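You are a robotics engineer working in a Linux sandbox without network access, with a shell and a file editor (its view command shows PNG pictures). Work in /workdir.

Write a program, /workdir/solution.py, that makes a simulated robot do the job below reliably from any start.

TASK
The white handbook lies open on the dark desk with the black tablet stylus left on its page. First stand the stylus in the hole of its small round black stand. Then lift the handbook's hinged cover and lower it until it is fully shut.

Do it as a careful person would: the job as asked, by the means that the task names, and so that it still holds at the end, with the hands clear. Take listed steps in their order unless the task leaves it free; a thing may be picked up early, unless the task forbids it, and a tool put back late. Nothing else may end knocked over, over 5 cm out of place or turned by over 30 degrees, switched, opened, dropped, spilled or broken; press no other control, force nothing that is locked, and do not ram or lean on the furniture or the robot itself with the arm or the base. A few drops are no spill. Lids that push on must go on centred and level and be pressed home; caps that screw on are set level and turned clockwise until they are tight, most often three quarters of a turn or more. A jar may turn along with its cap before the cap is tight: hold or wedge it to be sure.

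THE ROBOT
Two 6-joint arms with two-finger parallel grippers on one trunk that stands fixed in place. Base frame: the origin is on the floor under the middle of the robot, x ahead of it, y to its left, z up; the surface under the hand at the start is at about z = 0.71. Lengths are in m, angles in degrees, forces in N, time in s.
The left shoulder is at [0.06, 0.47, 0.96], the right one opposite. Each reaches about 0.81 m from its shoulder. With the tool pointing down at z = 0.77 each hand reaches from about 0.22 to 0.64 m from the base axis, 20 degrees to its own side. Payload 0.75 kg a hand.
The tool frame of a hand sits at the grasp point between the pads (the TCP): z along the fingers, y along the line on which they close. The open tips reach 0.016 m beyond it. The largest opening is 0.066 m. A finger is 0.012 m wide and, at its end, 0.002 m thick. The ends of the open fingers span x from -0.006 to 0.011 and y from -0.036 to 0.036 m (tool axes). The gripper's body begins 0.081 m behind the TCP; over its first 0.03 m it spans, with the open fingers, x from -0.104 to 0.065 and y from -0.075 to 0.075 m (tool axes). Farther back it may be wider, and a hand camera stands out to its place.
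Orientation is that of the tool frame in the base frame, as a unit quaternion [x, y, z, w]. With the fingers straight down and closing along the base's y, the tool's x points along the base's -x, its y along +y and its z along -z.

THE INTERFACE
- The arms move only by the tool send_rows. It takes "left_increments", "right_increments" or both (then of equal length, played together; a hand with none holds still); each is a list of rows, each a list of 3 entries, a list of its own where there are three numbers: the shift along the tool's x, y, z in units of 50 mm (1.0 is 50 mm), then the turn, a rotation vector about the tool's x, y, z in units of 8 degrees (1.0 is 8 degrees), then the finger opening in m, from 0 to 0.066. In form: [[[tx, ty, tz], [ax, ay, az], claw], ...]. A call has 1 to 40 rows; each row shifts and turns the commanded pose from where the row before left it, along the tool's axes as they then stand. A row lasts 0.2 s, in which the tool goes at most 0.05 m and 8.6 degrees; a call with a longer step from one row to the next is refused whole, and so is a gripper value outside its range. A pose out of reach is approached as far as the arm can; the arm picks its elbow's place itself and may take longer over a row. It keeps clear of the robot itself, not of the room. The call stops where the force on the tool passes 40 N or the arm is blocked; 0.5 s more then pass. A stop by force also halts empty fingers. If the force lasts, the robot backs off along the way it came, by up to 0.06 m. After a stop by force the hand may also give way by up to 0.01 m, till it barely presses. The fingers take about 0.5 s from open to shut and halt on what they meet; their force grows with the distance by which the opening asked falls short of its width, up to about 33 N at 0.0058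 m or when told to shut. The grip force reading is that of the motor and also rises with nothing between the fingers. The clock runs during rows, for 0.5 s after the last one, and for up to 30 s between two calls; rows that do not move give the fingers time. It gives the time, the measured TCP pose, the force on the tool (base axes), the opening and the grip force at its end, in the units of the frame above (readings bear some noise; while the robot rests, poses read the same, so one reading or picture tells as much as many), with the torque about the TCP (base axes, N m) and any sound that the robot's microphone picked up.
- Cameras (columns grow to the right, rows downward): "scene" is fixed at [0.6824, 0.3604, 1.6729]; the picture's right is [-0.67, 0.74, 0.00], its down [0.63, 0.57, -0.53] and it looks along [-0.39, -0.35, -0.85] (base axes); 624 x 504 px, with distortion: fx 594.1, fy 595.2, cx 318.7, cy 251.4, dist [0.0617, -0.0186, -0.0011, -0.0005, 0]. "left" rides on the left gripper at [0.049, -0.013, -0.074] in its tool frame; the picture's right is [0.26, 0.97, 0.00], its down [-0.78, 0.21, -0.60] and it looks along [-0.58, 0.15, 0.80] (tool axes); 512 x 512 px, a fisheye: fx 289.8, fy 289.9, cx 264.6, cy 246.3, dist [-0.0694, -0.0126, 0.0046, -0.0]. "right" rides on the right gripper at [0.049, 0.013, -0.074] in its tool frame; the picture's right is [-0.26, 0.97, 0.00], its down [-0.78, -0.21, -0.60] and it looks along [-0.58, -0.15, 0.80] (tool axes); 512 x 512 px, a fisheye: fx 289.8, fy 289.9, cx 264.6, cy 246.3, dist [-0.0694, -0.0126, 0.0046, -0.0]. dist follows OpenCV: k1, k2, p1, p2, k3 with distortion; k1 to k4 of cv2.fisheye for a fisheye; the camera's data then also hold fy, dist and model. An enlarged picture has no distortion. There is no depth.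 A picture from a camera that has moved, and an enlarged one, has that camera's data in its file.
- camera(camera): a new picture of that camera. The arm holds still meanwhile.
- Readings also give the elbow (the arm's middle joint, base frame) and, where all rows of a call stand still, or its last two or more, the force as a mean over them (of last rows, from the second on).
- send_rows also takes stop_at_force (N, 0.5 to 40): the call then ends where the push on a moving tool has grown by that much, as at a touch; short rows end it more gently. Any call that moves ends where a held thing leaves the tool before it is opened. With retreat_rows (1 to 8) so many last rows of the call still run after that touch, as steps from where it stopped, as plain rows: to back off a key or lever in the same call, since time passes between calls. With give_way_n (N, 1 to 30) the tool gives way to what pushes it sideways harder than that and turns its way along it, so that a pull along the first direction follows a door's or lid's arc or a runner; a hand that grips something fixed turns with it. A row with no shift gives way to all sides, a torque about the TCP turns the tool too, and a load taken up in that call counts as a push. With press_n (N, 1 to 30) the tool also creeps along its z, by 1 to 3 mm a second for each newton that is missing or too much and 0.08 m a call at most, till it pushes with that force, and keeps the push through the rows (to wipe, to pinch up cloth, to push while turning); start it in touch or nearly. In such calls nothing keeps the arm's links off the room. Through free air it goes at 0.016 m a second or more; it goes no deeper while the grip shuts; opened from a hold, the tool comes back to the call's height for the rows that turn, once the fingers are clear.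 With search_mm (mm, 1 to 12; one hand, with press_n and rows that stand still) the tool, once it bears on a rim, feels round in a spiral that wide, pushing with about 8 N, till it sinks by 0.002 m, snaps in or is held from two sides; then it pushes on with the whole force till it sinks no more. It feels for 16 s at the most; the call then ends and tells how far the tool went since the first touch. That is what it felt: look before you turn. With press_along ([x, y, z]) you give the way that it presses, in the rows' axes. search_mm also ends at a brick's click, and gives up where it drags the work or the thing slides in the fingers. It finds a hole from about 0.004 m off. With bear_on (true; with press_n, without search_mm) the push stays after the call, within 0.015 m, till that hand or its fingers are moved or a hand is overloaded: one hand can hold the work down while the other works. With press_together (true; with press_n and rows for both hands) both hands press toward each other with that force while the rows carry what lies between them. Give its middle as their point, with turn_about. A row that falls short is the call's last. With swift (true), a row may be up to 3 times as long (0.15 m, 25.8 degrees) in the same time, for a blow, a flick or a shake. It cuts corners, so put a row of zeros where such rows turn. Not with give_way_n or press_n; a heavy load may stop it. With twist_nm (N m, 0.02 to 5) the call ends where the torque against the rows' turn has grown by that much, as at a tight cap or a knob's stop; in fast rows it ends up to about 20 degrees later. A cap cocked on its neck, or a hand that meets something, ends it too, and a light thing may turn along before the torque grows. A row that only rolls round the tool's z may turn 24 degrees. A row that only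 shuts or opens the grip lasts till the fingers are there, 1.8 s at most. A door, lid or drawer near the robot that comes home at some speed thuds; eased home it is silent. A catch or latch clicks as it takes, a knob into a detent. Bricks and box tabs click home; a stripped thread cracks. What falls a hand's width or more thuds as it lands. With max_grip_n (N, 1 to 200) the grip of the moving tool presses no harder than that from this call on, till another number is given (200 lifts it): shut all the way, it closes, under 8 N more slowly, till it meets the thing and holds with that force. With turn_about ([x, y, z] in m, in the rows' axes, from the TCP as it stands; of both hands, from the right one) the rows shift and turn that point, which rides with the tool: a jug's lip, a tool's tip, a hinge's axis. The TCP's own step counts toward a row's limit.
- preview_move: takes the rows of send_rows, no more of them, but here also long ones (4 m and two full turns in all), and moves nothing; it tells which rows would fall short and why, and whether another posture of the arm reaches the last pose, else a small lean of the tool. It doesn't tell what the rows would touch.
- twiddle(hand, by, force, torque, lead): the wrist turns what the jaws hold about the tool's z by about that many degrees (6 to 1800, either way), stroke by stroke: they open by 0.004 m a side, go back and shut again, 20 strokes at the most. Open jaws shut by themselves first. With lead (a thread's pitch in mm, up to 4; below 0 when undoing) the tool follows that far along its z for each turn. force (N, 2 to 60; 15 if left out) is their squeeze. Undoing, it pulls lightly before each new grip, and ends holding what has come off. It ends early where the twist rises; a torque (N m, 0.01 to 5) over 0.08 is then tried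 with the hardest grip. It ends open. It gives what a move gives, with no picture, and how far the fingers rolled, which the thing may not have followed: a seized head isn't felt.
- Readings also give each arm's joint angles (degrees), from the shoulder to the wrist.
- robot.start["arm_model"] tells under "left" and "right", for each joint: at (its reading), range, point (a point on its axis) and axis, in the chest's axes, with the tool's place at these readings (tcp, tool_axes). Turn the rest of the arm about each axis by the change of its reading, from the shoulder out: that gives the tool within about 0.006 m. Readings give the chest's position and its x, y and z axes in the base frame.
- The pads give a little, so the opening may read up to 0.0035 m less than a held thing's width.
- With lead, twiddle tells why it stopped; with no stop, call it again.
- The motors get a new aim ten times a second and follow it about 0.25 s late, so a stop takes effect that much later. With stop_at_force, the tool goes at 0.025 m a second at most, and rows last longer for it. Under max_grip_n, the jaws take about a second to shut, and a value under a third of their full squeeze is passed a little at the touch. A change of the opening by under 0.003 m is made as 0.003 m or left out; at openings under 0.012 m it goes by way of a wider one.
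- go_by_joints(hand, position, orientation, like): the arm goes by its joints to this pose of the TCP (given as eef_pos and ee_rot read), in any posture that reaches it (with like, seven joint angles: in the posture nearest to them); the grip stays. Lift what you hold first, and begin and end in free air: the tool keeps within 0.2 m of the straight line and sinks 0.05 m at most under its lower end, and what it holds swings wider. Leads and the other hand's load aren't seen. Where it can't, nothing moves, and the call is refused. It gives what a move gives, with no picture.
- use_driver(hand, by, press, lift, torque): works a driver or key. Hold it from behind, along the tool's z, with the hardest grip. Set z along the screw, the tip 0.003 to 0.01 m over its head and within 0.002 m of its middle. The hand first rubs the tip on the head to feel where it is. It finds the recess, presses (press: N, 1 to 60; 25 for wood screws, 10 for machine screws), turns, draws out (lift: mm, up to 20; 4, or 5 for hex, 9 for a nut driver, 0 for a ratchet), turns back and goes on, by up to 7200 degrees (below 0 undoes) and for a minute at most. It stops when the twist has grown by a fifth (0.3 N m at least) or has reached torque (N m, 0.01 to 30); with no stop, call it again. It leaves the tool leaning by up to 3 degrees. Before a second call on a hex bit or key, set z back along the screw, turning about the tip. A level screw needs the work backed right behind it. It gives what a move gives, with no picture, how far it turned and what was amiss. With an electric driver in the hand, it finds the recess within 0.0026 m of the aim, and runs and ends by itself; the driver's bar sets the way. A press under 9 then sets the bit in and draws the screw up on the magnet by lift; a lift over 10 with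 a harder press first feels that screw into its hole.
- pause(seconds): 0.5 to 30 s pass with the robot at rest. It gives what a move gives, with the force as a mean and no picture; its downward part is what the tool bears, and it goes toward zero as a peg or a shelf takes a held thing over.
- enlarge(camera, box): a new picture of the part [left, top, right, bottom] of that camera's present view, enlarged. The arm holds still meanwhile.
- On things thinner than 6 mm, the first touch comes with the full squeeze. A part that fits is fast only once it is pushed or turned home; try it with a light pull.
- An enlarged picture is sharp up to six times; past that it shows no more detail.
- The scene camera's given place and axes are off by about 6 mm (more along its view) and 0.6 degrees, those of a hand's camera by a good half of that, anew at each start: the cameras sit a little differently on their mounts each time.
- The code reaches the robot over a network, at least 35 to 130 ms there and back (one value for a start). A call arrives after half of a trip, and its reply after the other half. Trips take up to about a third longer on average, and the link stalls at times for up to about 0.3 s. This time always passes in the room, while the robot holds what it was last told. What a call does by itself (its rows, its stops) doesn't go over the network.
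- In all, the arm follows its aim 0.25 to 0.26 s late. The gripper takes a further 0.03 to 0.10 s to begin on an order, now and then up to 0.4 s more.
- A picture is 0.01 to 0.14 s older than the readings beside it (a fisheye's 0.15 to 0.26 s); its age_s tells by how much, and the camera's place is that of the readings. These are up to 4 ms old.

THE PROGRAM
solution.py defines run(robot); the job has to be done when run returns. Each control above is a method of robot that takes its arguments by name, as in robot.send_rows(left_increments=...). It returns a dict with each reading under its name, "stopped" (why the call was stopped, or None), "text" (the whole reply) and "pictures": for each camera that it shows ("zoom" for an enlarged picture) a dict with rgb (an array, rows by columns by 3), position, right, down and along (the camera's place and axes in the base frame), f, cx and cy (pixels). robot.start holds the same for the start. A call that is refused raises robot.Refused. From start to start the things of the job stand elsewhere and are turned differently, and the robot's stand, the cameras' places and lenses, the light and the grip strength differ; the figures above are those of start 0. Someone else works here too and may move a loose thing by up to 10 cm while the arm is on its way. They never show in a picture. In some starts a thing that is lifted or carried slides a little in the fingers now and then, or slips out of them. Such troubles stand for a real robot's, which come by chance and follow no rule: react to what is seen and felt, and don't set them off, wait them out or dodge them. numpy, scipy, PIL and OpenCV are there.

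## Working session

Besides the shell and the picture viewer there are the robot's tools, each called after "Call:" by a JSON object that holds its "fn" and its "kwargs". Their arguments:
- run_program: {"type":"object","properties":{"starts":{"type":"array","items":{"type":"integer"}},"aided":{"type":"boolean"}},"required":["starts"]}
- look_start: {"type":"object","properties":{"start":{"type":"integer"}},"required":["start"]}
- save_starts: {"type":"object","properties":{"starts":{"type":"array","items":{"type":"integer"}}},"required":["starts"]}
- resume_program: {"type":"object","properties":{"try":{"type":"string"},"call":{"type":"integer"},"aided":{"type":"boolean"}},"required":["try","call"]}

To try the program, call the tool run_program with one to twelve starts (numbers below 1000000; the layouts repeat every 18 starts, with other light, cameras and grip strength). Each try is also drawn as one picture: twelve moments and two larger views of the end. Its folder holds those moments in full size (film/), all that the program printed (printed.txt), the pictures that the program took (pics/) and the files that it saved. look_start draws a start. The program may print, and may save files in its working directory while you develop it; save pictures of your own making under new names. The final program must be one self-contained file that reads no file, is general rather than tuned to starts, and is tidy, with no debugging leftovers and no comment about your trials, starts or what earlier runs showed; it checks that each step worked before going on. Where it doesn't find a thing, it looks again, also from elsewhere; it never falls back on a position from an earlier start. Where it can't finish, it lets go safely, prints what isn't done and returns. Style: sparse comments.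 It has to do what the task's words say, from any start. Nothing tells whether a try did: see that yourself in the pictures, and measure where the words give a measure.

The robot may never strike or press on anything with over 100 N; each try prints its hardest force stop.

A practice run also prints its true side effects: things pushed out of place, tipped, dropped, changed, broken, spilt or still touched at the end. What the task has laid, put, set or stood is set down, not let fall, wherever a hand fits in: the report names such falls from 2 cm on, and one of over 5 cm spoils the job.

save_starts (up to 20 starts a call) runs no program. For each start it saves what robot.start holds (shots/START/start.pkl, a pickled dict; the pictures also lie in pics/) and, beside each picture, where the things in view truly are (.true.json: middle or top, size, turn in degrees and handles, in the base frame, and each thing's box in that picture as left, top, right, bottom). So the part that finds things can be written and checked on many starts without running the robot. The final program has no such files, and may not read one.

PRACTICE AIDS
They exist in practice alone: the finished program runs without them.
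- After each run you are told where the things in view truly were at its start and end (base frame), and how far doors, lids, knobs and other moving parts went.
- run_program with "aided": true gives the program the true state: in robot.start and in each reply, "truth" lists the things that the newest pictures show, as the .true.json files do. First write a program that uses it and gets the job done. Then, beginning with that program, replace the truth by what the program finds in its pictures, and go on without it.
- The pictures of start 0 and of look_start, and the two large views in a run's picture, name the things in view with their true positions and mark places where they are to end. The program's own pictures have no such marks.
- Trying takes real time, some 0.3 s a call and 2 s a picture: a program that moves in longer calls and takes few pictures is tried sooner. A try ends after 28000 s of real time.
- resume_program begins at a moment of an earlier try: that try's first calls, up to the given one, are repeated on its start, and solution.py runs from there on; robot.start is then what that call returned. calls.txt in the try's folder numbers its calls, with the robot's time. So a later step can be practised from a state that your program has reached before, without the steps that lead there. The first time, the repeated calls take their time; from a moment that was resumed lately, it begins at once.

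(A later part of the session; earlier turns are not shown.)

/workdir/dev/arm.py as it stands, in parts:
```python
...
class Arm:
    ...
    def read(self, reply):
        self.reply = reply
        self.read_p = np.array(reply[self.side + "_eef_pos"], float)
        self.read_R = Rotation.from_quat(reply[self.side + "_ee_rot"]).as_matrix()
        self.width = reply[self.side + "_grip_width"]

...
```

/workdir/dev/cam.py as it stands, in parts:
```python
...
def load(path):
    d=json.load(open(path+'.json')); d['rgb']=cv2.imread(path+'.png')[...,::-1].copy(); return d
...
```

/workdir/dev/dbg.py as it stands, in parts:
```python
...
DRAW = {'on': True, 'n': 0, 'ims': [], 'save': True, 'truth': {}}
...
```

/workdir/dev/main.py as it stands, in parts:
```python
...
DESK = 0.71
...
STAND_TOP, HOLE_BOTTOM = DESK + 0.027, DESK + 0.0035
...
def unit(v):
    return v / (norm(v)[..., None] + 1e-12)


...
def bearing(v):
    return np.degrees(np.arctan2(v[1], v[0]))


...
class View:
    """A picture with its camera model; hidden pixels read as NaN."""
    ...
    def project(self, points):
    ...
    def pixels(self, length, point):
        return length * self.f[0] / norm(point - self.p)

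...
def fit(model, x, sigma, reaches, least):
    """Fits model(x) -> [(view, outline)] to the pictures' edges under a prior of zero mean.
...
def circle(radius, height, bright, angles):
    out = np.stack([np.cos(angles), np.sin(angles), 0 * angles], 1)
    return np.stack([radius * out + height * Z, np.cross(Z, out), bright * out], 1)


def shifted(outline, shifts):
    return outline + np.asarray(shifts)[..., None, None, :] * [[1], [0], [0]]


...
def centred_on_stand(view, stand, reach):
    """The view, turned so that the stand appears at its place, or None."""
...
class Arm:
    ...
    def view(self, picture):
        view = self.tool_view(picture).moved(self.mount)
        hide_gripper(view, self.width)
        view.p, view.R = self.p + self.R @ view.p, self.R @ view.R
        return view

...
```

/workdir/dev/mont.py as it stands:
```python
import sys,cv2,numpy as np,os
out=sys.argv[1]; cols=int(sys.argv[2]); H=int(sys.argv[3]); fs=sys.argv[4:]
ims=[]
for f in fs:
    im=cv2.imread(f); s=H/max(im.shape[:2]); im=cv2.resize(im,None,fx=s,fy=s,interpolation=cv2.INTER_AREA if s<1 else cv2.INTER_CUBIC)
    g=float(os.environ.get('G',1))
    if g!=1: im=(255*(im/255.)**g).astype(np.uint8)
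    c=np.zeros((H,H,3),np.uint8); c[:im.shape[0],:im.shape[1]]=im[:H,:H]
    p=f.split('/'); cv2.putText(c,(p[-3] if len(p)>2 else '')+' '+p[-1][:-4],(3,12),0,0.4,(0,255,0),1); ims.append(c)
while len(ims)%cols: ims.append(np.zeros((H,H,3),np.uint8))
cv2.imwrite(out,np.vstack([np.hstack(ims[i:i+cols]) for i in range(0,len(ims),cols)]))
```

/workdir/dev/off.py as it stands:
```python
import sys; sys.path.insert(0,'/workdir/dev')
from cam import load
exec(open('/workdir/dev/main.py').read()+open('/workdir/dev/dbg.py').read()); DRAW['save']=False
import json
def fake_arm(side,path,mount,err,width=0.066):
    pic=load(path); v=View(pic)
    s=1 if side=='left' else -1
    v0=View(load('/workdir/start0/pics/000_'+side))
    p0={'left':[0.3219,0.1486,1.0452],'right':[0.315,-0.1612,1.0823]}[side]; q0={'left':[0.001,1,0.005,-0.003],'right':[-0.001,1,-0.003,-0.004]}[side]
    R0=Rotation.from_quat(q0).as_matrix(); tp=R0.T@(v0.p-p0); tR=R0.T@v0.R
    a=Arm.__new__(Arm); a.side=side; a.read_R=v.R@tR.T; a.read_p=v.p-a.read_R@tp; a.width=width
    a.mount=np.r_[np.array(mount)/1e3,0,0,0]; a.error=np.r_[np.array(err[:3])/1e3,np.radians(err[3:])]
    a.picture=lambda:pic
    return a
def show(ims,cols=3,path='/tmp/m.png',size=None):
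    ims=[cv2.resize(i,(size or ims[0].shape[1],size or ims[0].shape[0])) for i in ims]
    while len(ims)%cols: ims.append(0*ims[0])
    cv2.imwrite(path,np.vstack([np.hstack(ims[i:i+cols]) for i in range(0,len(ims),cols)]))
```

View /tmp/m.png

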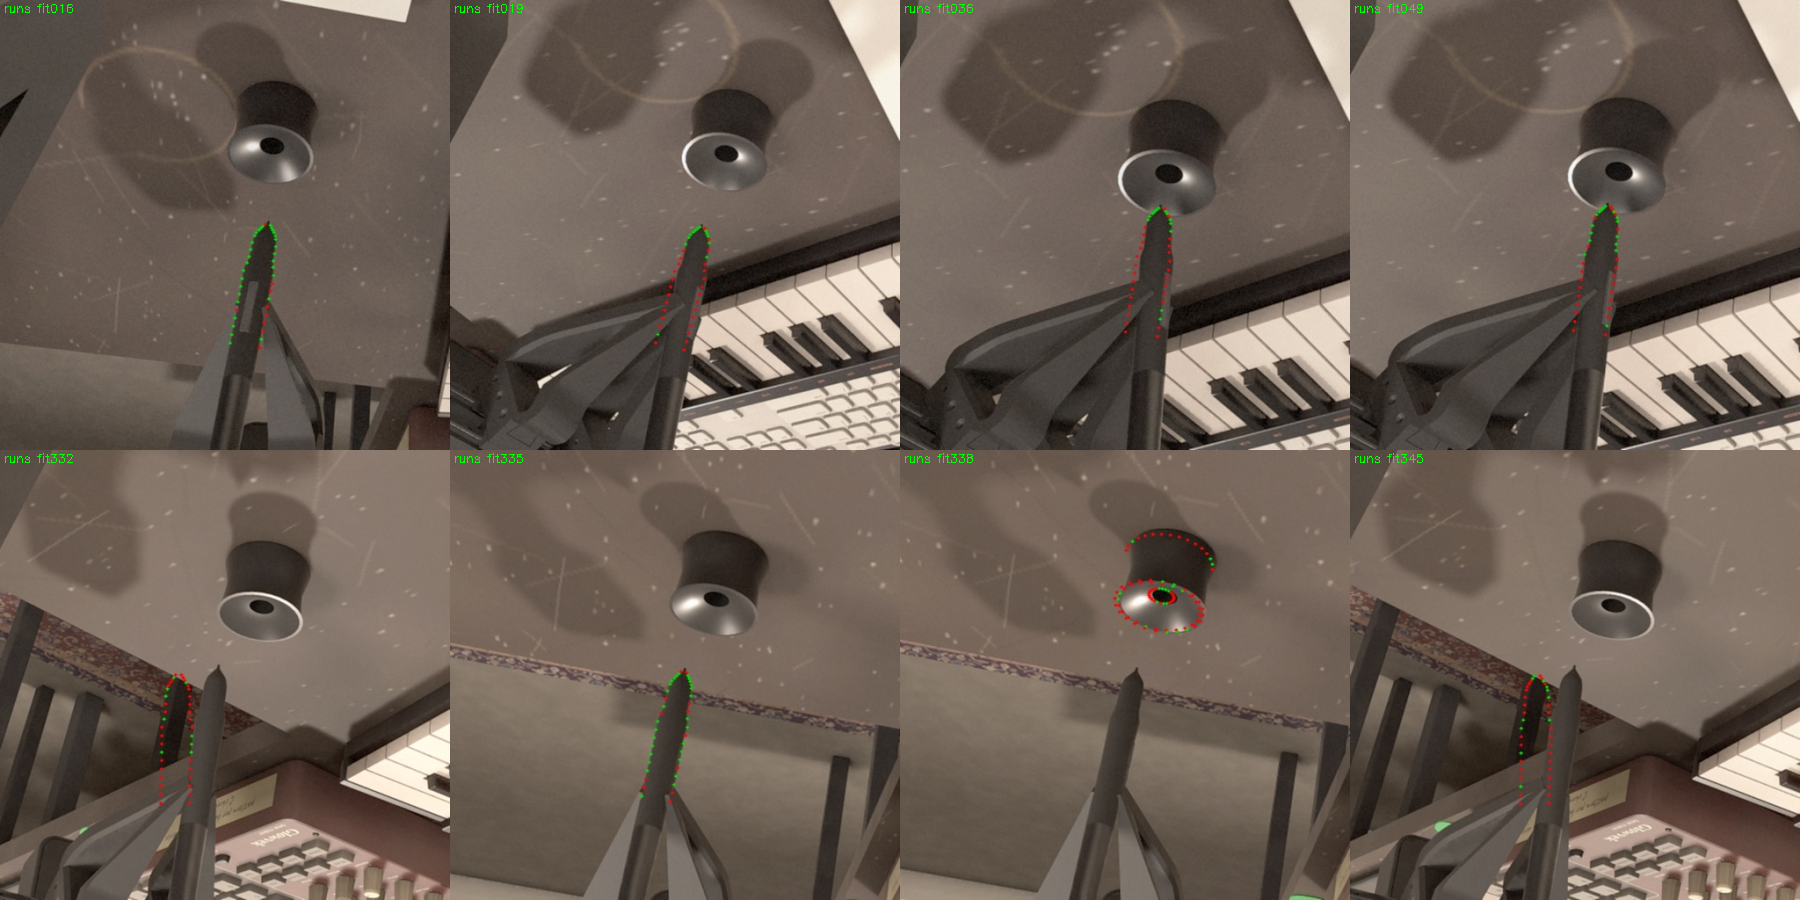

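```bash
cd /workdir; cut -c1-190 runs/015_start7/printed.txt | grep -v "   stand \[" | sed -n '/^aim/,/^lift 94/p' | grep -v "upright" | head -70; python3 dev/mont.py /tmp/m.png 3 600 runs/013_start2/fit002.jpg runs/015_start8/fit058.jpg runs/015_start7/fit059.jpg
```

```text
aim [-3.5  4.  60.4] [ 0.2 -3.5] middle [ -3.2  -0.7 136.7] t=75.2 stylus [[0.238, -0.26, 0.852], -98.0, 5] pen stand [[0.241, -0.258, 0.723], 82.0, 0]
[26]   localise left [-0.8 -0.6 -0.4] [ 0.2 -0.   0.4] [24 21 19  0  0  0] err [-4.7 -9.6  4.9] [-3.1  3.6  2.1] 
[29]   localise left [ 0.1  0.6 -1.6] [-1.6 -1.5 -2.2] [21 23 19  8  0  0] err [-5.6 -9.9  4.6] [-4.7  2.2 -0.2] 
   triangulate [-1.   0.   0.3] [-0.2  0.3 -0.4] [ 0.  0.  0.  0. -0. -0.]
aim [ 1.5  0.7 37.8] [ 0.  -0.5] middle [  1.6   0.  114.3] t=81.9 stylus [[0.243, -0.258, 0.831], -98.0, 1] pen stand [[0.241, -0.258, 0.723], 82.0, 0]
sunk [ 0.7  1.  -3.3] 0.0101 t=101.7 stylus [[0.242, -0.257, 0.79], -96.0, 2] pen stand [[0.24, -0.257, 0.723], 83.0, 0]
released t=106.7 stylus [[0.244, -0.263, 0.79], -97.0, 8] pen stand [[0.24, -0.257, 0.723], 83.0, 0]
[33]   localise left [-1.6 -1.8  0.2] [0.9 1.1 1.7] [20 24 21  3  9  0] err [ -6.6 -10.2   3.4] [-3.9  3.3  1.6] 
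cover 1.0 0.42 [10. 10. 10.] t=124.6 handbook cover [[0.34, 0.219, 0.744], 170.0]
[35]book [338.2  -6.    0.4] [24 23 24 24 19 24] t=124.6 handbook [[0.34, 0.0, 0.717], -90.0, 0]
   cover plan -0.06 0.045 0.0 room 31 gap 0.087
[36]   localise left [8.8 1.1 1. ] [ 1.4 -3.2  3.3] [18 24 12  6  0  0] err [ 8.2 -4.7  6.1] [-2.6 -0.1  4.8] 
[37]   localise left [3.6 0.3 1.4] [-0.1  0.5  0.2] [23 23 16  7  0  0] err [11.6 -4.3  7.2] [-2.6  0.4  5.1] 
[38]   localise left [-3.5  1.1 -5.6] [ 1.9 -2.2  0.8] [18 18 19 20 24 19] err [10.8 -0.8  1.9] [-0.9 -1.9  5.8] 
[39]   localise left [-1.1  0.3 -2.2] [1.3 0.4 0.1] [20 20  8 19 22 23] err [ 9.4  0.8 -1.8] [ 0.4 -1.6  5.9] 
[40]   localise right [-5.5 -1.5 -5.9] [ 2.2 -2.4  0.9] [11  0 13  0 21 23] err [-2.  -4.8 -0.4] [-0.5 -1.9  3.3] 
[41]   localise right [ 0.9  1.7 -1. ] [ 0.6 -0.2  0. ] [10  0 20  0 23 19] err [-0.9 -2.5 -0.7] [ 0.  -2.1  3.3] 
[42]   localise right [-0.8  0.1 -0.5] [-0.8 -0.1 -0.2] [ 0  3  3 10 23 20] err [-1.5 -3.5 -1.9] [-0.8 -2.2  3. ] 
[43]   localise right [-0.2  0.1 -0.2] [-0.  -0.2 -0. ] [ 0  2  5 14 21 21] err [-1.5 -3.3 -2. ] [-0.9 -2.4  3. ] 
[44]   localise left [-0.1 -0.1  0.1] [-0.  0. -0.] [23 21  8 21 21 20] err [ 9.3  0.7 -1.7] [ 0.4 -1.6  5.9] 
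lift 171 [-1.6 -0.2  0.5] t=156.2 handbook cover [[0.34, 0.219, 0.747], 168.7]
lift 164 [-1.2 -0.8  0.9] t=157.6 handbook cover [[0.34, 0.216, 0.759], 162.3]
lift 157 [ 0.2 -0.1 -0.1] t=159.0 handbook cover [[0.34, 0.211, 0.771], 155.8]
lift 150 [ 3.7 -1.5 -1.6] t=160.4 handbook cover [[0.34, 0.205, 0.782], 149.0]
lift 143 [3.8 0.1 1.8] t=161.8 handbook cover [[0.34, 0.198, 0.792], 142.9]
lift 136 [-1.5 -1.1  0.4] t=163.3 handbook cover [[0.34, 0.189, 0.803], 135.7]
lift 129 [ 1.4 -1.5  0.5] t=164.7 handbook cover [[0.34, 0.18, 0.812], 128.9]
lift 122 [-0.6 -0.4  1.5] t=166.1 handbook cover [[0.34, 0.169, 0.819], 121.9]
lift 115 [-0.3  1.3 -0. ] t=167.5 handbook cover [[0.34, 0.156, 0.826], 114.3]
lift 108 [-1.4 -1.  -1.4] t=168.9 handbook cover [[0.34, 0.144, 0.831], 108.1]
lift 101 [-1.4  1.  -1.7] t=171.4 handbook cover [[0.34, 0.131, 0.834], 100.9]
lift 94 [ 1.5 -0.4  0.3] t=172.8 handbook cover [[0.34, 0.119, 0.836], 94.6]
```

View /tmp/m.png

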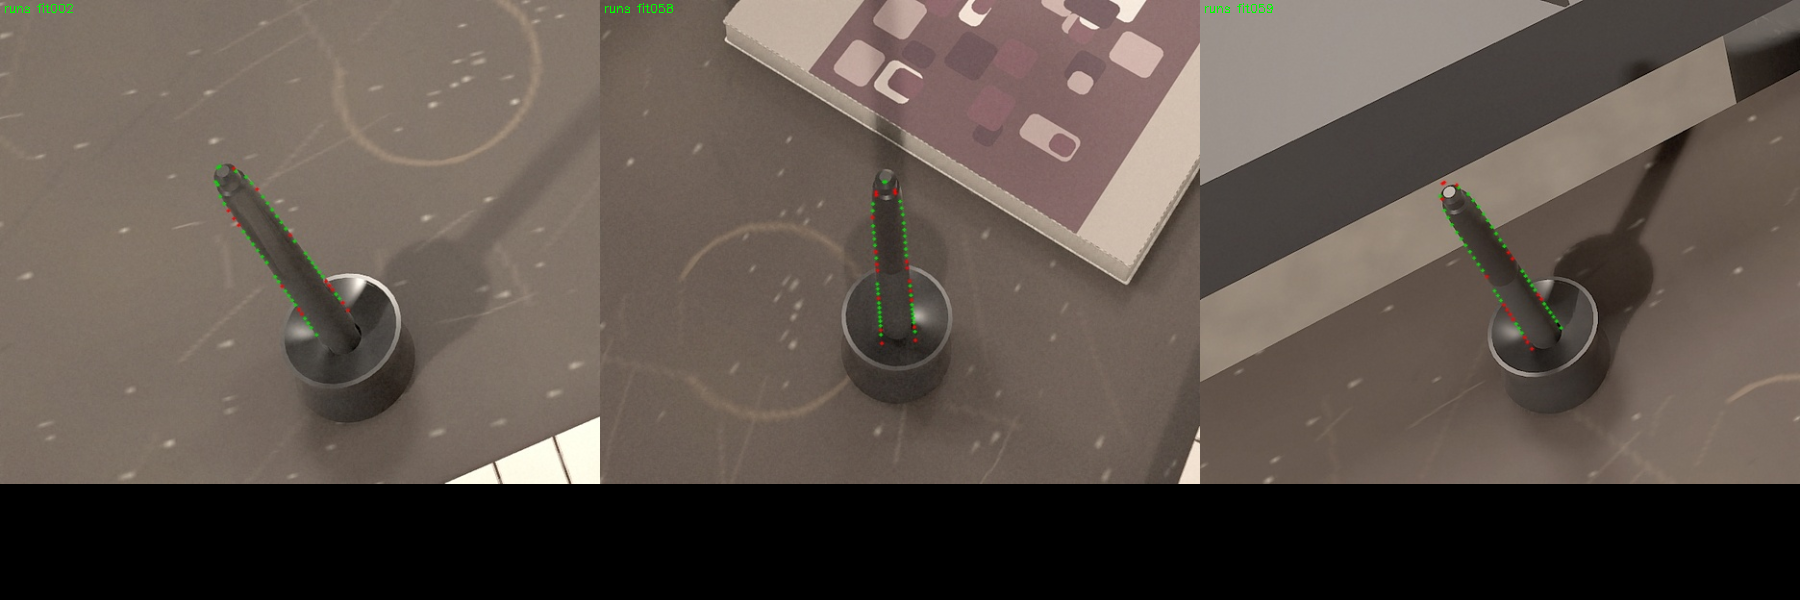

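```bash
cd /workdir; cut -c1-190 runs/015_start7/printed.txt | sed -n '/^lift 94/,$p' | head -48; grep -h "^cover\|handbook \[\[" runs/015_start8/printed.txt | cut -c1-150
```

```text
lift 94 [ 1.5 -0.4  0.3] t=172.8 handbook cover [[0.34, 0.119, 0.836], 94.6]
lift 87 [ 1.5 -1.9  2.3] t=174.2 handbook cover [[0.34, 0.106, 0.836], 88.2]
cover -0.02 0.15 [10.   8.1 10. ] t=174.2 handbook cover [[0.34, 0.106, 0.836], 88.2]
over left 83 t=175.8 handbook cover [[0.339, 0.098, 0.836], 88.3]
over left 78 t=177.4 handbook cover [[0.34, 0.088, 0.836], 90.2]
   drift left [-0.8 -2.8  1.9] 179.0
over right 67 t=180.6 handbook cover [[0.34, 0.086, 0.836], 89.2]
over left 73 t=182.1 handbook cover [[0.342, 0.08, 0.836], 85.8]
lower 66 [-1.4  0.4 -0.5] t=185.2 handbook cover [[0.342, 0.08, 0.836], 85.8]
lower 59 [ 3.7 -1.5 -2.3] t=186.6 handbook cover [[0.342, 0.08, 0.836], 85.8]
lower 52 [-0.3  1.1  0.3] t=188.2 handbook cover [[0.342, 0.08, 0.836], 85.8]
lower 45 [ 0.1 -1.4 -0.9] t=189.6 handbook cover [[0.342, 0.08, 0.836], 85.8]
lower 38 [-1.1  0.1 -2.7] t=191.3 handbook cover [[0.342, 0.08, 0.836], 85.8]
lower 31 [ 1.   1.9 -5.1] t=193.9 handbook cover [[0.342, 0.08, 0.836], 85.8]
lower 24 [-1.7 -0.4  0.1] t=196.7 handbook cover [[0.342, 0.08, 0.836], 85.8]
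lower 17 [-0.1 -0.3 -0.7] t=198.2 handbook cover [[0.342, 0.08, 0.836], 85.8]
lower 10 [ 0.3 -0.4 -0.6] t=199.8 handbook cover [[0.342, 0.08, 0.836], 85.8]
lower 6 [0.1 0.4 1.5] t=201.6 handbook cover [[0.342, 0.08, 0.836], 85.8]
lower 3.5 [0.9 1.  1.1] t=203.0 handbook cover [[0.342, 0.08, 0.836], 85.8]
lower 2 [-0.8  0.1  0.8] t=205.2 handbook cover [[0.342, 0.08, 0.836], 85.8]
lower 1 [-0.7 -0.9  0.2] t=206.7 handbook cover [[0.342, 0.08, 0.836], 85.8]
lower 0.4 [1.3 0.4 1.3] t=208.1 handbook cover [[0.342, 0.08, 0.836], 85.8]
lower 0.2 [-0.2  0.4  0.9] t=209.3 handbook cover [[0.342, 0.08, 0.836], 85.8]
lower 0.2 [0.8 1.2 1.2] t=215.4 handbook cover [[0.342, 0.079, 0.836], 85.4]
lower 0.4 [0.6 0.6 0.3] t=220.7 handbook cover [[0.342, 0.079, 0.836], 85.4]
cover 0.04 -0.16 [0.3 1.3 1.3] t=230.0 handbook cover [[0.342, 0.079, 0.836], 85.4]
[45]   localise left [-2.  -0.1  0.5] [ 2.6  5.1 -8.4] [2 3 3 0 0 0] err [11.6 -4.3  7.2] [-2.6  0.4  5.1] BAD
cover -0.01 -0.06 [ 1.1 -0.  -1. ] t=237.2 handbook cover [[0.342, 0.079, 0.836], 85.4]
[46]   localise left [-0.5  0.3 -0. ] [ 2.  -6.7 -8.4] [24  3  0  0  0  0] err [11.6 -4.3  7.2] [-2.6  0.4  5.1] BAD
cover -0.03 0.01 [-2.3 -0.6 -0.4] t=240.5 handbook cover [[0.341, 0.084, 0.836], 88.4]
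[47]   localise left [-11.9   1.9  -1.2] [  4.2   3.7 -17.4] [10 23  4 20  0 23] err [ -3.1 -12.    3.3] [  1.8   4.3 -12.2] 
cover 0.79 -0.01 [ 4.6 10.   6.2] t=247.6 handbook cover [[0.314, 0.194, 0.744], 170.0]
[48]book [364.3 -25.3  14.1] [19 20 18 23 19 24] t=247.6 handbook [[0.366, -0.019, 0.717], -76.0, 0]
   cover plan 0.075 -0.03 0.0 room 31 gap 0.076
[49]   localise left [-1.5  0.7 -0.4] [-2.5 -3.3 17.5] [17  0 24  0 13  0] err [7.8 7.9 8.3] [-1.   1.   5.2] 
[50]   localise left [ 1.6 -2.  -2.6] [-1.8 -0.9 -0.4] [22 13 24  0 11  0] err [10.  4.  8.] [-2.8  0.1  4.8] 
[51]   localise left [-3.9 -2.  -2.7] [ 2.2 -1.5  1. ] [20  0 21  0 24 14] err [8.2 5.1 5.6] [-0.7 -1.5  5.8] 
[52]   localise left [-1.   1.  -2.1] [1.1 0.4 0.3] [21  0 22  0 24 13] err [7.  7.6 2.2] [ 0.5 -1.1  6.1] 
[53]   localise right [-0.9 -2.9 -0. ] [ 0.4  0.1 -0.2] [11 24 17 21 15 22] err [-1.8 -5.1 -0.5] [ 0.4 -2.   3.1] 
[54]   localise right [-0.3  1.4  0.2] [0.1 0.1 0. ] [ 9 19 19 20  5 19] err [-2.2 -3.6 -0.2] [ 0.5 -1.9  3.1] 
[55]   localise right [-0.7 -0.4 -1.1] [-0.6 -0.4 -0.1] [ 1 16  1 21 22 22] err [-2.5 -4.6 -1.7] [-0.1 -2.2  3. ] 
[56]   localise right [-0.5 -0.1 -0.7] [-0.1 -0.2 -0.1] [ 0 13  0 21 24 22] err [-2.7 -4.8 -2.4] [-0.2 -2.4  3. ] 
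[57]   localise left [ 0.3  0.  -0.3] [-0. -0. -0.] [19  0 20  0 24 14] err [7.3 7.5 1.9] [ 0.5 -1.2  6.1] 
lift 171 [-1.6  0.3 -0.6] t=282.5 handbook cover [[0.314, 0.193, 0.747], 168.5]
lift 164 [-0.7 -2.8 -0.7] t=283.9 handbook cover [[0.315, 0.19, 0.759], 162.3]
lift 157 [ 3.3 -0.1  1.2] t=285.4 handbook cover [[0.316, 0.186, 0.77], 156.3]
lift 150 [ 2.6 -1.   2. ] t=286.8 handbook cover [[0.317, 0.181, 0.781], 150.1]
lift 143 [-0.4 -0.3  1.7] t=288.4 handbook cover [[0.319, 0.173, 0.792], 142.9]
[1]book [392.8  -0.9  -0.1] [24 24 23 23 20 22] t=None handbook [[0.39, 0.0, 0.717], -90.0, 0]
[6]book [392.8  -0.9  -0.1] [24 24 22 23 21 22] t=17.9 handbook [[0.39, 0.0, 0.717], -90.0, 0]
cover 1.0 0.22 [10. 10. 10.] t=141.0 handbook cover [[0.39, 0.219, 0.744], 170.0]
[47]book [392.9  -0.8  -0.1] [24 24 21 24 16 22] t=141.0 handbook [[0.39, 0.0, 0.717], -90.0, 0]
cover 0.16 0.47 [10. 10. 10.] t=189.9 handbook cover [[0.39, 0.104, 0.836], 86.9]
cover 0.02 1.0 [-0.8 10.  10. ] t=240.9 handbook cover [[0.39, -0.001, 0.725], -0.0]
cover 0.01 0.92 [ 7.7 10.  10. ] t=247.8 handbook cover [[0.39, -0.001, 0.725], -0.0]
```

View /workdir/runs/015_start7/film.png

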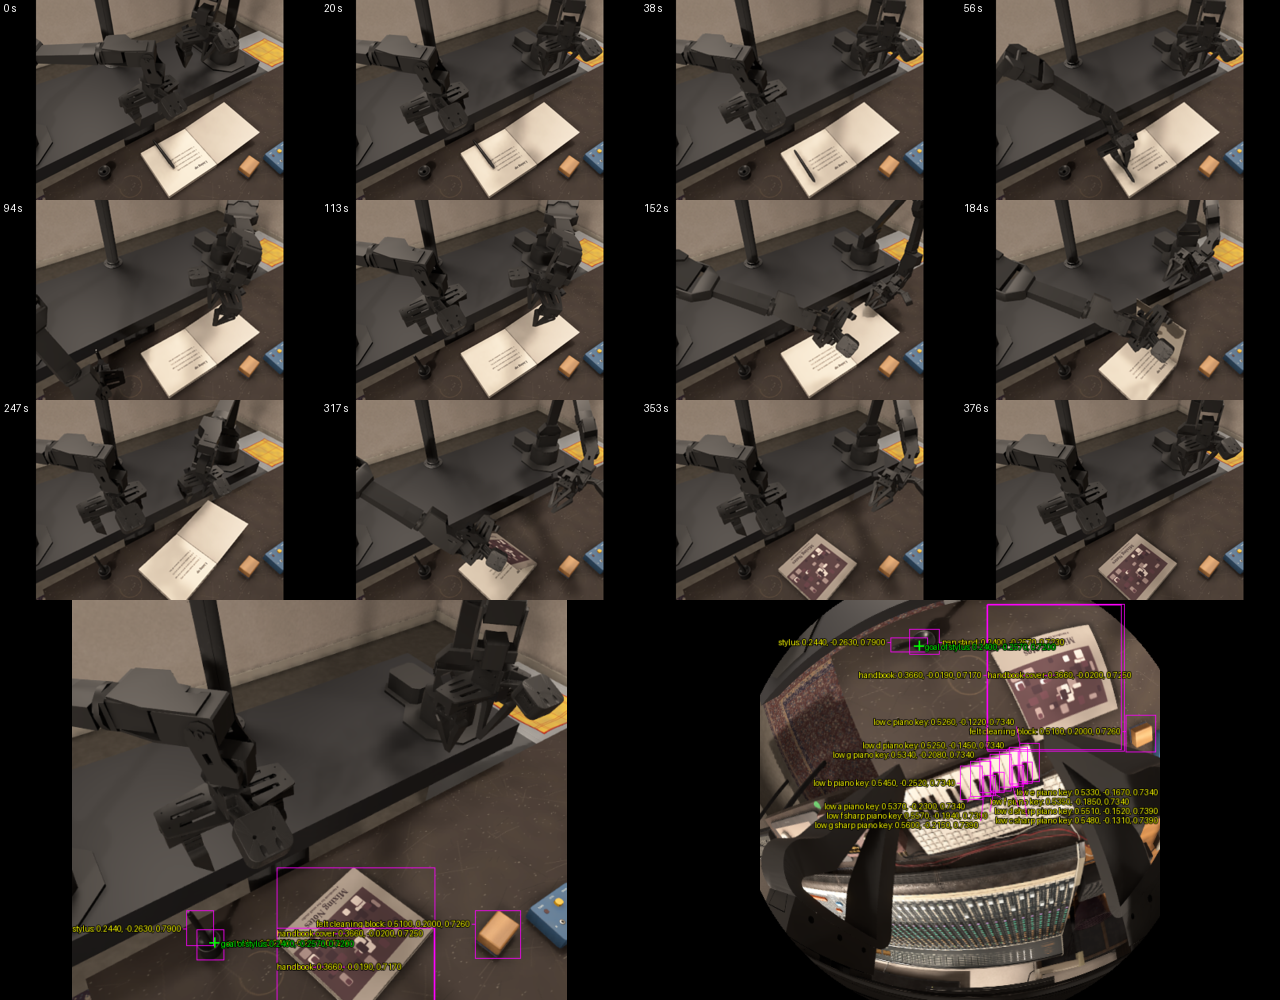

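```bash
cd /workdir; grep -h "lying\|^stylus\|gripped\|^aim\|sunk\|touched\|miss\|STOP\|NOTE\|^grasp" runs/015_start16/printed.txt | cut -c1-170; grep -h "^aim\|sunk\|touched\|miss\|STOP\|NOTE\|^grasp\|upright\|drift\|reach" runs/015_start8/printed.txt | cut -c1-170
```

```text
[8][9]   lying [(array([347.7, -40.9, 729.5]), 180, 0.27), (array([352.2, -40.5, 729.5]), 0, 0.77)]
stylus [352.2 -40.5 729.5] 0 t=18.6 stylus [[0.344, -0.038, 0.73], -90.0, 91]
grasp (0.07500000000000001, 35.0)
   miss [ 0.8 -2.6 -1.6]
   gripped 0.0099 t=39.9 stylus [[0.342, -0.041, 0.761], -90.0, 90]
[52][53]   lying [(array([386.8, -33.4, 729.5]), 179, 0.31), (array([392.8, -33.1, 729.5]), -1, 0.85)]
stylus [392.8 -33.1 729.5] -1 t=134.7 stylus [[0.385, -0.03, 0.73], -90.0, 91]
grasp (0.07500000000000001, 35.0)
   miss [3.  1.  0.3]
   gripped 0.0099 t=157.5 stylus [[0.384, -0.036, 0.762], -91.0, 90]
[96][97]   lying [(array([386. , -35.2, 729.5]), 180, 0.31), (array([391.5, -34.5, 729.5]), 0, 0.78)]
stylus [391.5 -34.5 729.5] 0 t=250.9 stylus [[0.384, -0.031, 0.73], -90.0, 91]
grasp (0.07500000000000001, 35.0)
   miss [-2.5 -1.5 -0.3]
   gripped 0.0099 t=274.0 stylus [[0.382, -0.036, 0.763], -91.0, 90]
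[140][141]   lying [(array([379.3, -35.2, 729.5]), 179, 0.27), (array([385.3, -35. , 729.5]), 0, 0.84)]
stylus [385.3 -35.  729.5] 0 t=370.3 stylus [[0.378, -0.032, 0.73], -87.0, 91]
grasp (0.07500000000000001, 35.0)
   miss [-3.9  1.2  1.4]
   gripped 0.0099 t=392.1 stylus [[0.376, -0.036, 0.76], -89.0, 90]
[184][185]   lying [(array([386. , -29.8, 729.5]), -178, 0.36), (array([391.5, -29.8, 729.5]), 1, 0.82)]
stylus [391.5 -29.8 729.5] 1 t=488.6 stylus [[0.384, -0.027, 0.73], -88.0, 91]
grasp (0.07500000000000001, 35.0)
   miss [2.5 0.3 0.4]
   gripped 0.0099 t=511.8 stylus [[0.383, -0.03, 0.759], -89.0, 90]
[227][228]   lying [(array([384.2, -33.1, 729.5]), -180, 0.28), (array([391.5, -33.9, 729.5]), 0, 0.88)]
stylus [391.5 -33.9 729.5] 0 t=607.7 stylus [[0.383, -0.031, 0.73], -87.0, 91]
grasp (0.07500000000000001, 35.0)
   miss [-4.4 -0.2 -0.1]
   gripped 0.0099 t=628.7 stylus [[0.381, -0.035, 0.759], -88.0, 90]
[272][273]   lying [(array([380.8, -35.5, 729.5]), -179, 0.28), (array([386.4, -35.5, 729.5]), 0, 0.8)]
stylus [386.4 -35.5 729.5] 0 t=725.0 stylus [[0.379, -0.032, 0.73], -87.0, 91]
grasp (0.07500000000000001, 35.0)
   miss [-5.5  0.5  1.5]
   gripped 0.0099 t=746.1 stylus [[0.378, -0.035, 0.761], -88.0, 90]
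[317][318]   lying [(array([385.1, -36.2, 729.5]), -180, 0.38), (array([390.9, -35.5, 729.5]), 0, 0.89)]
stylus [390.9 -35.5 729.5] 0 t=843.4 stylus [[0.383, -0.032, 0.73], 88.0, 91]
grasp (0.07500000000000001, 35.0)
   miss [-0.1 -0.4 -0.1]
   gripped 0.0099 t=861.3 stylus [[0.383, -0.036, 0.762], 89.0, 91]
grasp (0.07500000000000001, 35.0)
   miss [-0.3 -0.3  0.5]
[16]   upright [15.9 -1.7 11.2] 0.57 9 2
[19]   upright [-1.9 -4.5 15.3] 0.4 8 0
[28]   upright [-2.4 -5.3 19.8] 0.45 9 1
[31]   upright [18.1 -2.4 13.9] 0.6 9 3
aim [ 17.7 -21.8  59.6] [-2.5 -0.4] middle [ 14.4 -22.3 136.1] t=79.1 stylus [[0.444, -0.2, 0.851], -172.0, 5] pen stand [[0.428, -0.183, 0.723], 30.0, 0]
[34]   upright [ 0.  -0.3 -0.1] 0.78 10 0
[37]   upright [-0.3 -0.9 -0.9] 0.68 5 2
aim [-1.  -0.6 36.9] [0.8 5.2] middle [  0.1   6.4 113.1] t=88.8 stylus [[0.429, -0.177, 0.829], -173.0, 5] pen stand [[0.428, -0.183, 0.723], 30.0, 0]
[40]   upright [-1.2 -0.4  2.1] 0.72 8 0
[43]   upright [-0.6 -1.3  0.7] 0.92 12 3
aim [ 0.1 -1.1 38.8] [0.3 0.2] middle [  0.5  -0.8 115.3] t=98.5 stylus [[0.429, -0.185, 0.831], -172.0, 1] pen stand [[0.428, -0.183, 0.723], 30.0, 0]
sunk [ 2.2  1.7 -0.8] 0.0099 t=116.9 stylus [[0.429, -0.183, 0.79], -172.0, 0] pen stand [[0.428, -0.183, 0.723], 31.0, 0]
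[44]   upright [  1.9   0.8 -18. ] 0.59 7 2
[46]   upright [ 1.4 -1.  -7.2] 0.8 10 1
[58]   upright [  2.1   0.8 -18.1] 0.67 8 2
[60]   upright [  1.9  -1.2 -10.3] 0.7 9 1
```

```bash
cd /workdir; cat > dev/t17.py <<'EOF'
exec(open('/workdir/dev/off.py').read())
import glob
def model(view,c,q):
    around=np.linspace(0,2*np.pi,24,endpoint=False); front=np.radians(bearing(view.p-c))+np.linspace(-1.5,1.5,16)
    return shifted(np.concatenate([circle(0.006+q[0],STAND_TOP-0.0064+q[1],1,around),circle(0.0194+q[2],STAND_TOP+q[3],1,around),circle(0.021,STAND_TOP,-1,around),circle(0.0212+q[4],DESK+q[5],1,front)]),c-DESK*Z)
res=[]
for run,stand in (('015_start15',[0.389,-0.239]),('015_start16',[0.431,-0.332]),('015_start7',[0.241,-0.258]),('015_start8',[0.428,-0.183])):
    stand=np.r_[stand,DESK]; n=0
    for f in sorted(glob.glob(f'/workdir/runs/{run}/pics/*_zoom.png'))[:14]:
        v=View(load(f[:-4]))
        uv=v.project(stand)
        if not (50<uv[0]<480 and 50<uv[1]<460): continue
        DRAW['on']=False
        import io,contextlib
        with contextlib.redirect_stdout(io.StringIO()): v=centred_on_stand(v,stand,0.04)
        if v is None: continue
        DRAW['on']=True
        x,(seen,)=fit(lambda x:[(v,model(v,stand+x[:3],x[3:]))],np.zeros(9),[0.005,0.005,0.005,0.001,0.002,0.001,0.0001,0.002,0.002],(6,5,4,3,2,2),0.08)
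        el=np.degrees(np.arcsin(unit(v.p-stand)[2]))
        print(run,f[-12:],'el %.0f'%el,'px/mm %.1f'%v.pixels(0.001,stand),x[3:]*1e3,seen[:24].sum(),seen[24:48].sum(),seen[48:72].sum(),seen[72:].sum())
        c=v.project(stand+0.015*Z).astype(int); r=int(v.pixels(0.035,stand)); im=cv2.copyMakeBorder(DRAW['ims'][-1],200,200,200,200,0)
        res.append(im[c[1]+200-r:c[1]+200+r,c[0]+200-r:c[0]+200+r]); n+=1
        if n==4: break
show(res[:12],4,size=400)
EOF
python3 dev/t17.py
```

```text
015_start15 019_zoom.png el 56 px/mm 3.3 [ 0.  -0.2 -0.1  0.   0.2 -3.2] 22 17 20 12
015_start15 060_zoom.png el 46 px/mm 2.2 [ 0.  -1.  -0.2  0.  -0.8  0.7] 22 14 11 2
015_start15 063_zoom.png el 56 px/mm 3.3 [ 0.  -0.2 -0.   0.   0.2 -3.1] 22 19 20 12
015_start15 067_zoom.png el 46 px/mm 2.2 [ 0.  -0.9 -0.1  0.   1.7 -3.2] 22 13 12 12
015_start16 019_zoom.png el 50 px/mm 3.7 [ 0.  -0.2 -0.1  0.1  0.1 -3.5] 20 19 14 9
015_start16 053_zoom.png el 36 px/mm 2.2 [-0.1 -0.3  0.1  0.  -0.3  0.1] 20 19 12 1
015_start16 057_zoom.png el 50 px/mm 3.7 [ 0.  -0.2 -0.   0.   0.1  0.3] 20 15 12 3
015_start16 062_zoom.png el 36 px/mm 2.2 [-0.  -0.3  0.   0.  -0.6  0.5] 21 21 12 1
015_start7 019_zoom.png el 60 px/mm 3.2 [ 0.1 -0.1  0.   0.   0.4 -2.7] 23 17 19 12
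015_start7 037_zoom.png el 60 px/mm 3.2 [ 0.1 -0.1  0.   0.   0.5 -2.2] 23 19 19 9
015_start7 069_zoom.png el 40 px/mm 2.1 [-0.2 -0.6 -0.6  0.   1.1 -2.8] 21 11 6 9
015_start7 074_zoom.png el 40 px/mm 2.4 [-0.2 -0.7 -0.6  0.   1.2 -1.4] 19 12 7 2
015_start8 018_zoom.png el 67 px/mm 3.1 [ 0.1 -0.1  0.   0.   0.3 -2.1] 24 21 20 11
015_start8 047_zoom.png el 47 px/mm 2.2 [ 0.   0.4 -0.   0.   0.5 -2.5] 21 9 13 9
015_start8 051_zoom.png el 47 px/mm 2.2 [-0.1 -0.4 -0.1  0.   1.1 -2.6] 22 12 14 13
015_start8 062_zoom.png el 44 px/mm 3.6 [ 0.1 -0.3 -0.2  0.  -0.9 -2.2] 20 11 8 6
```

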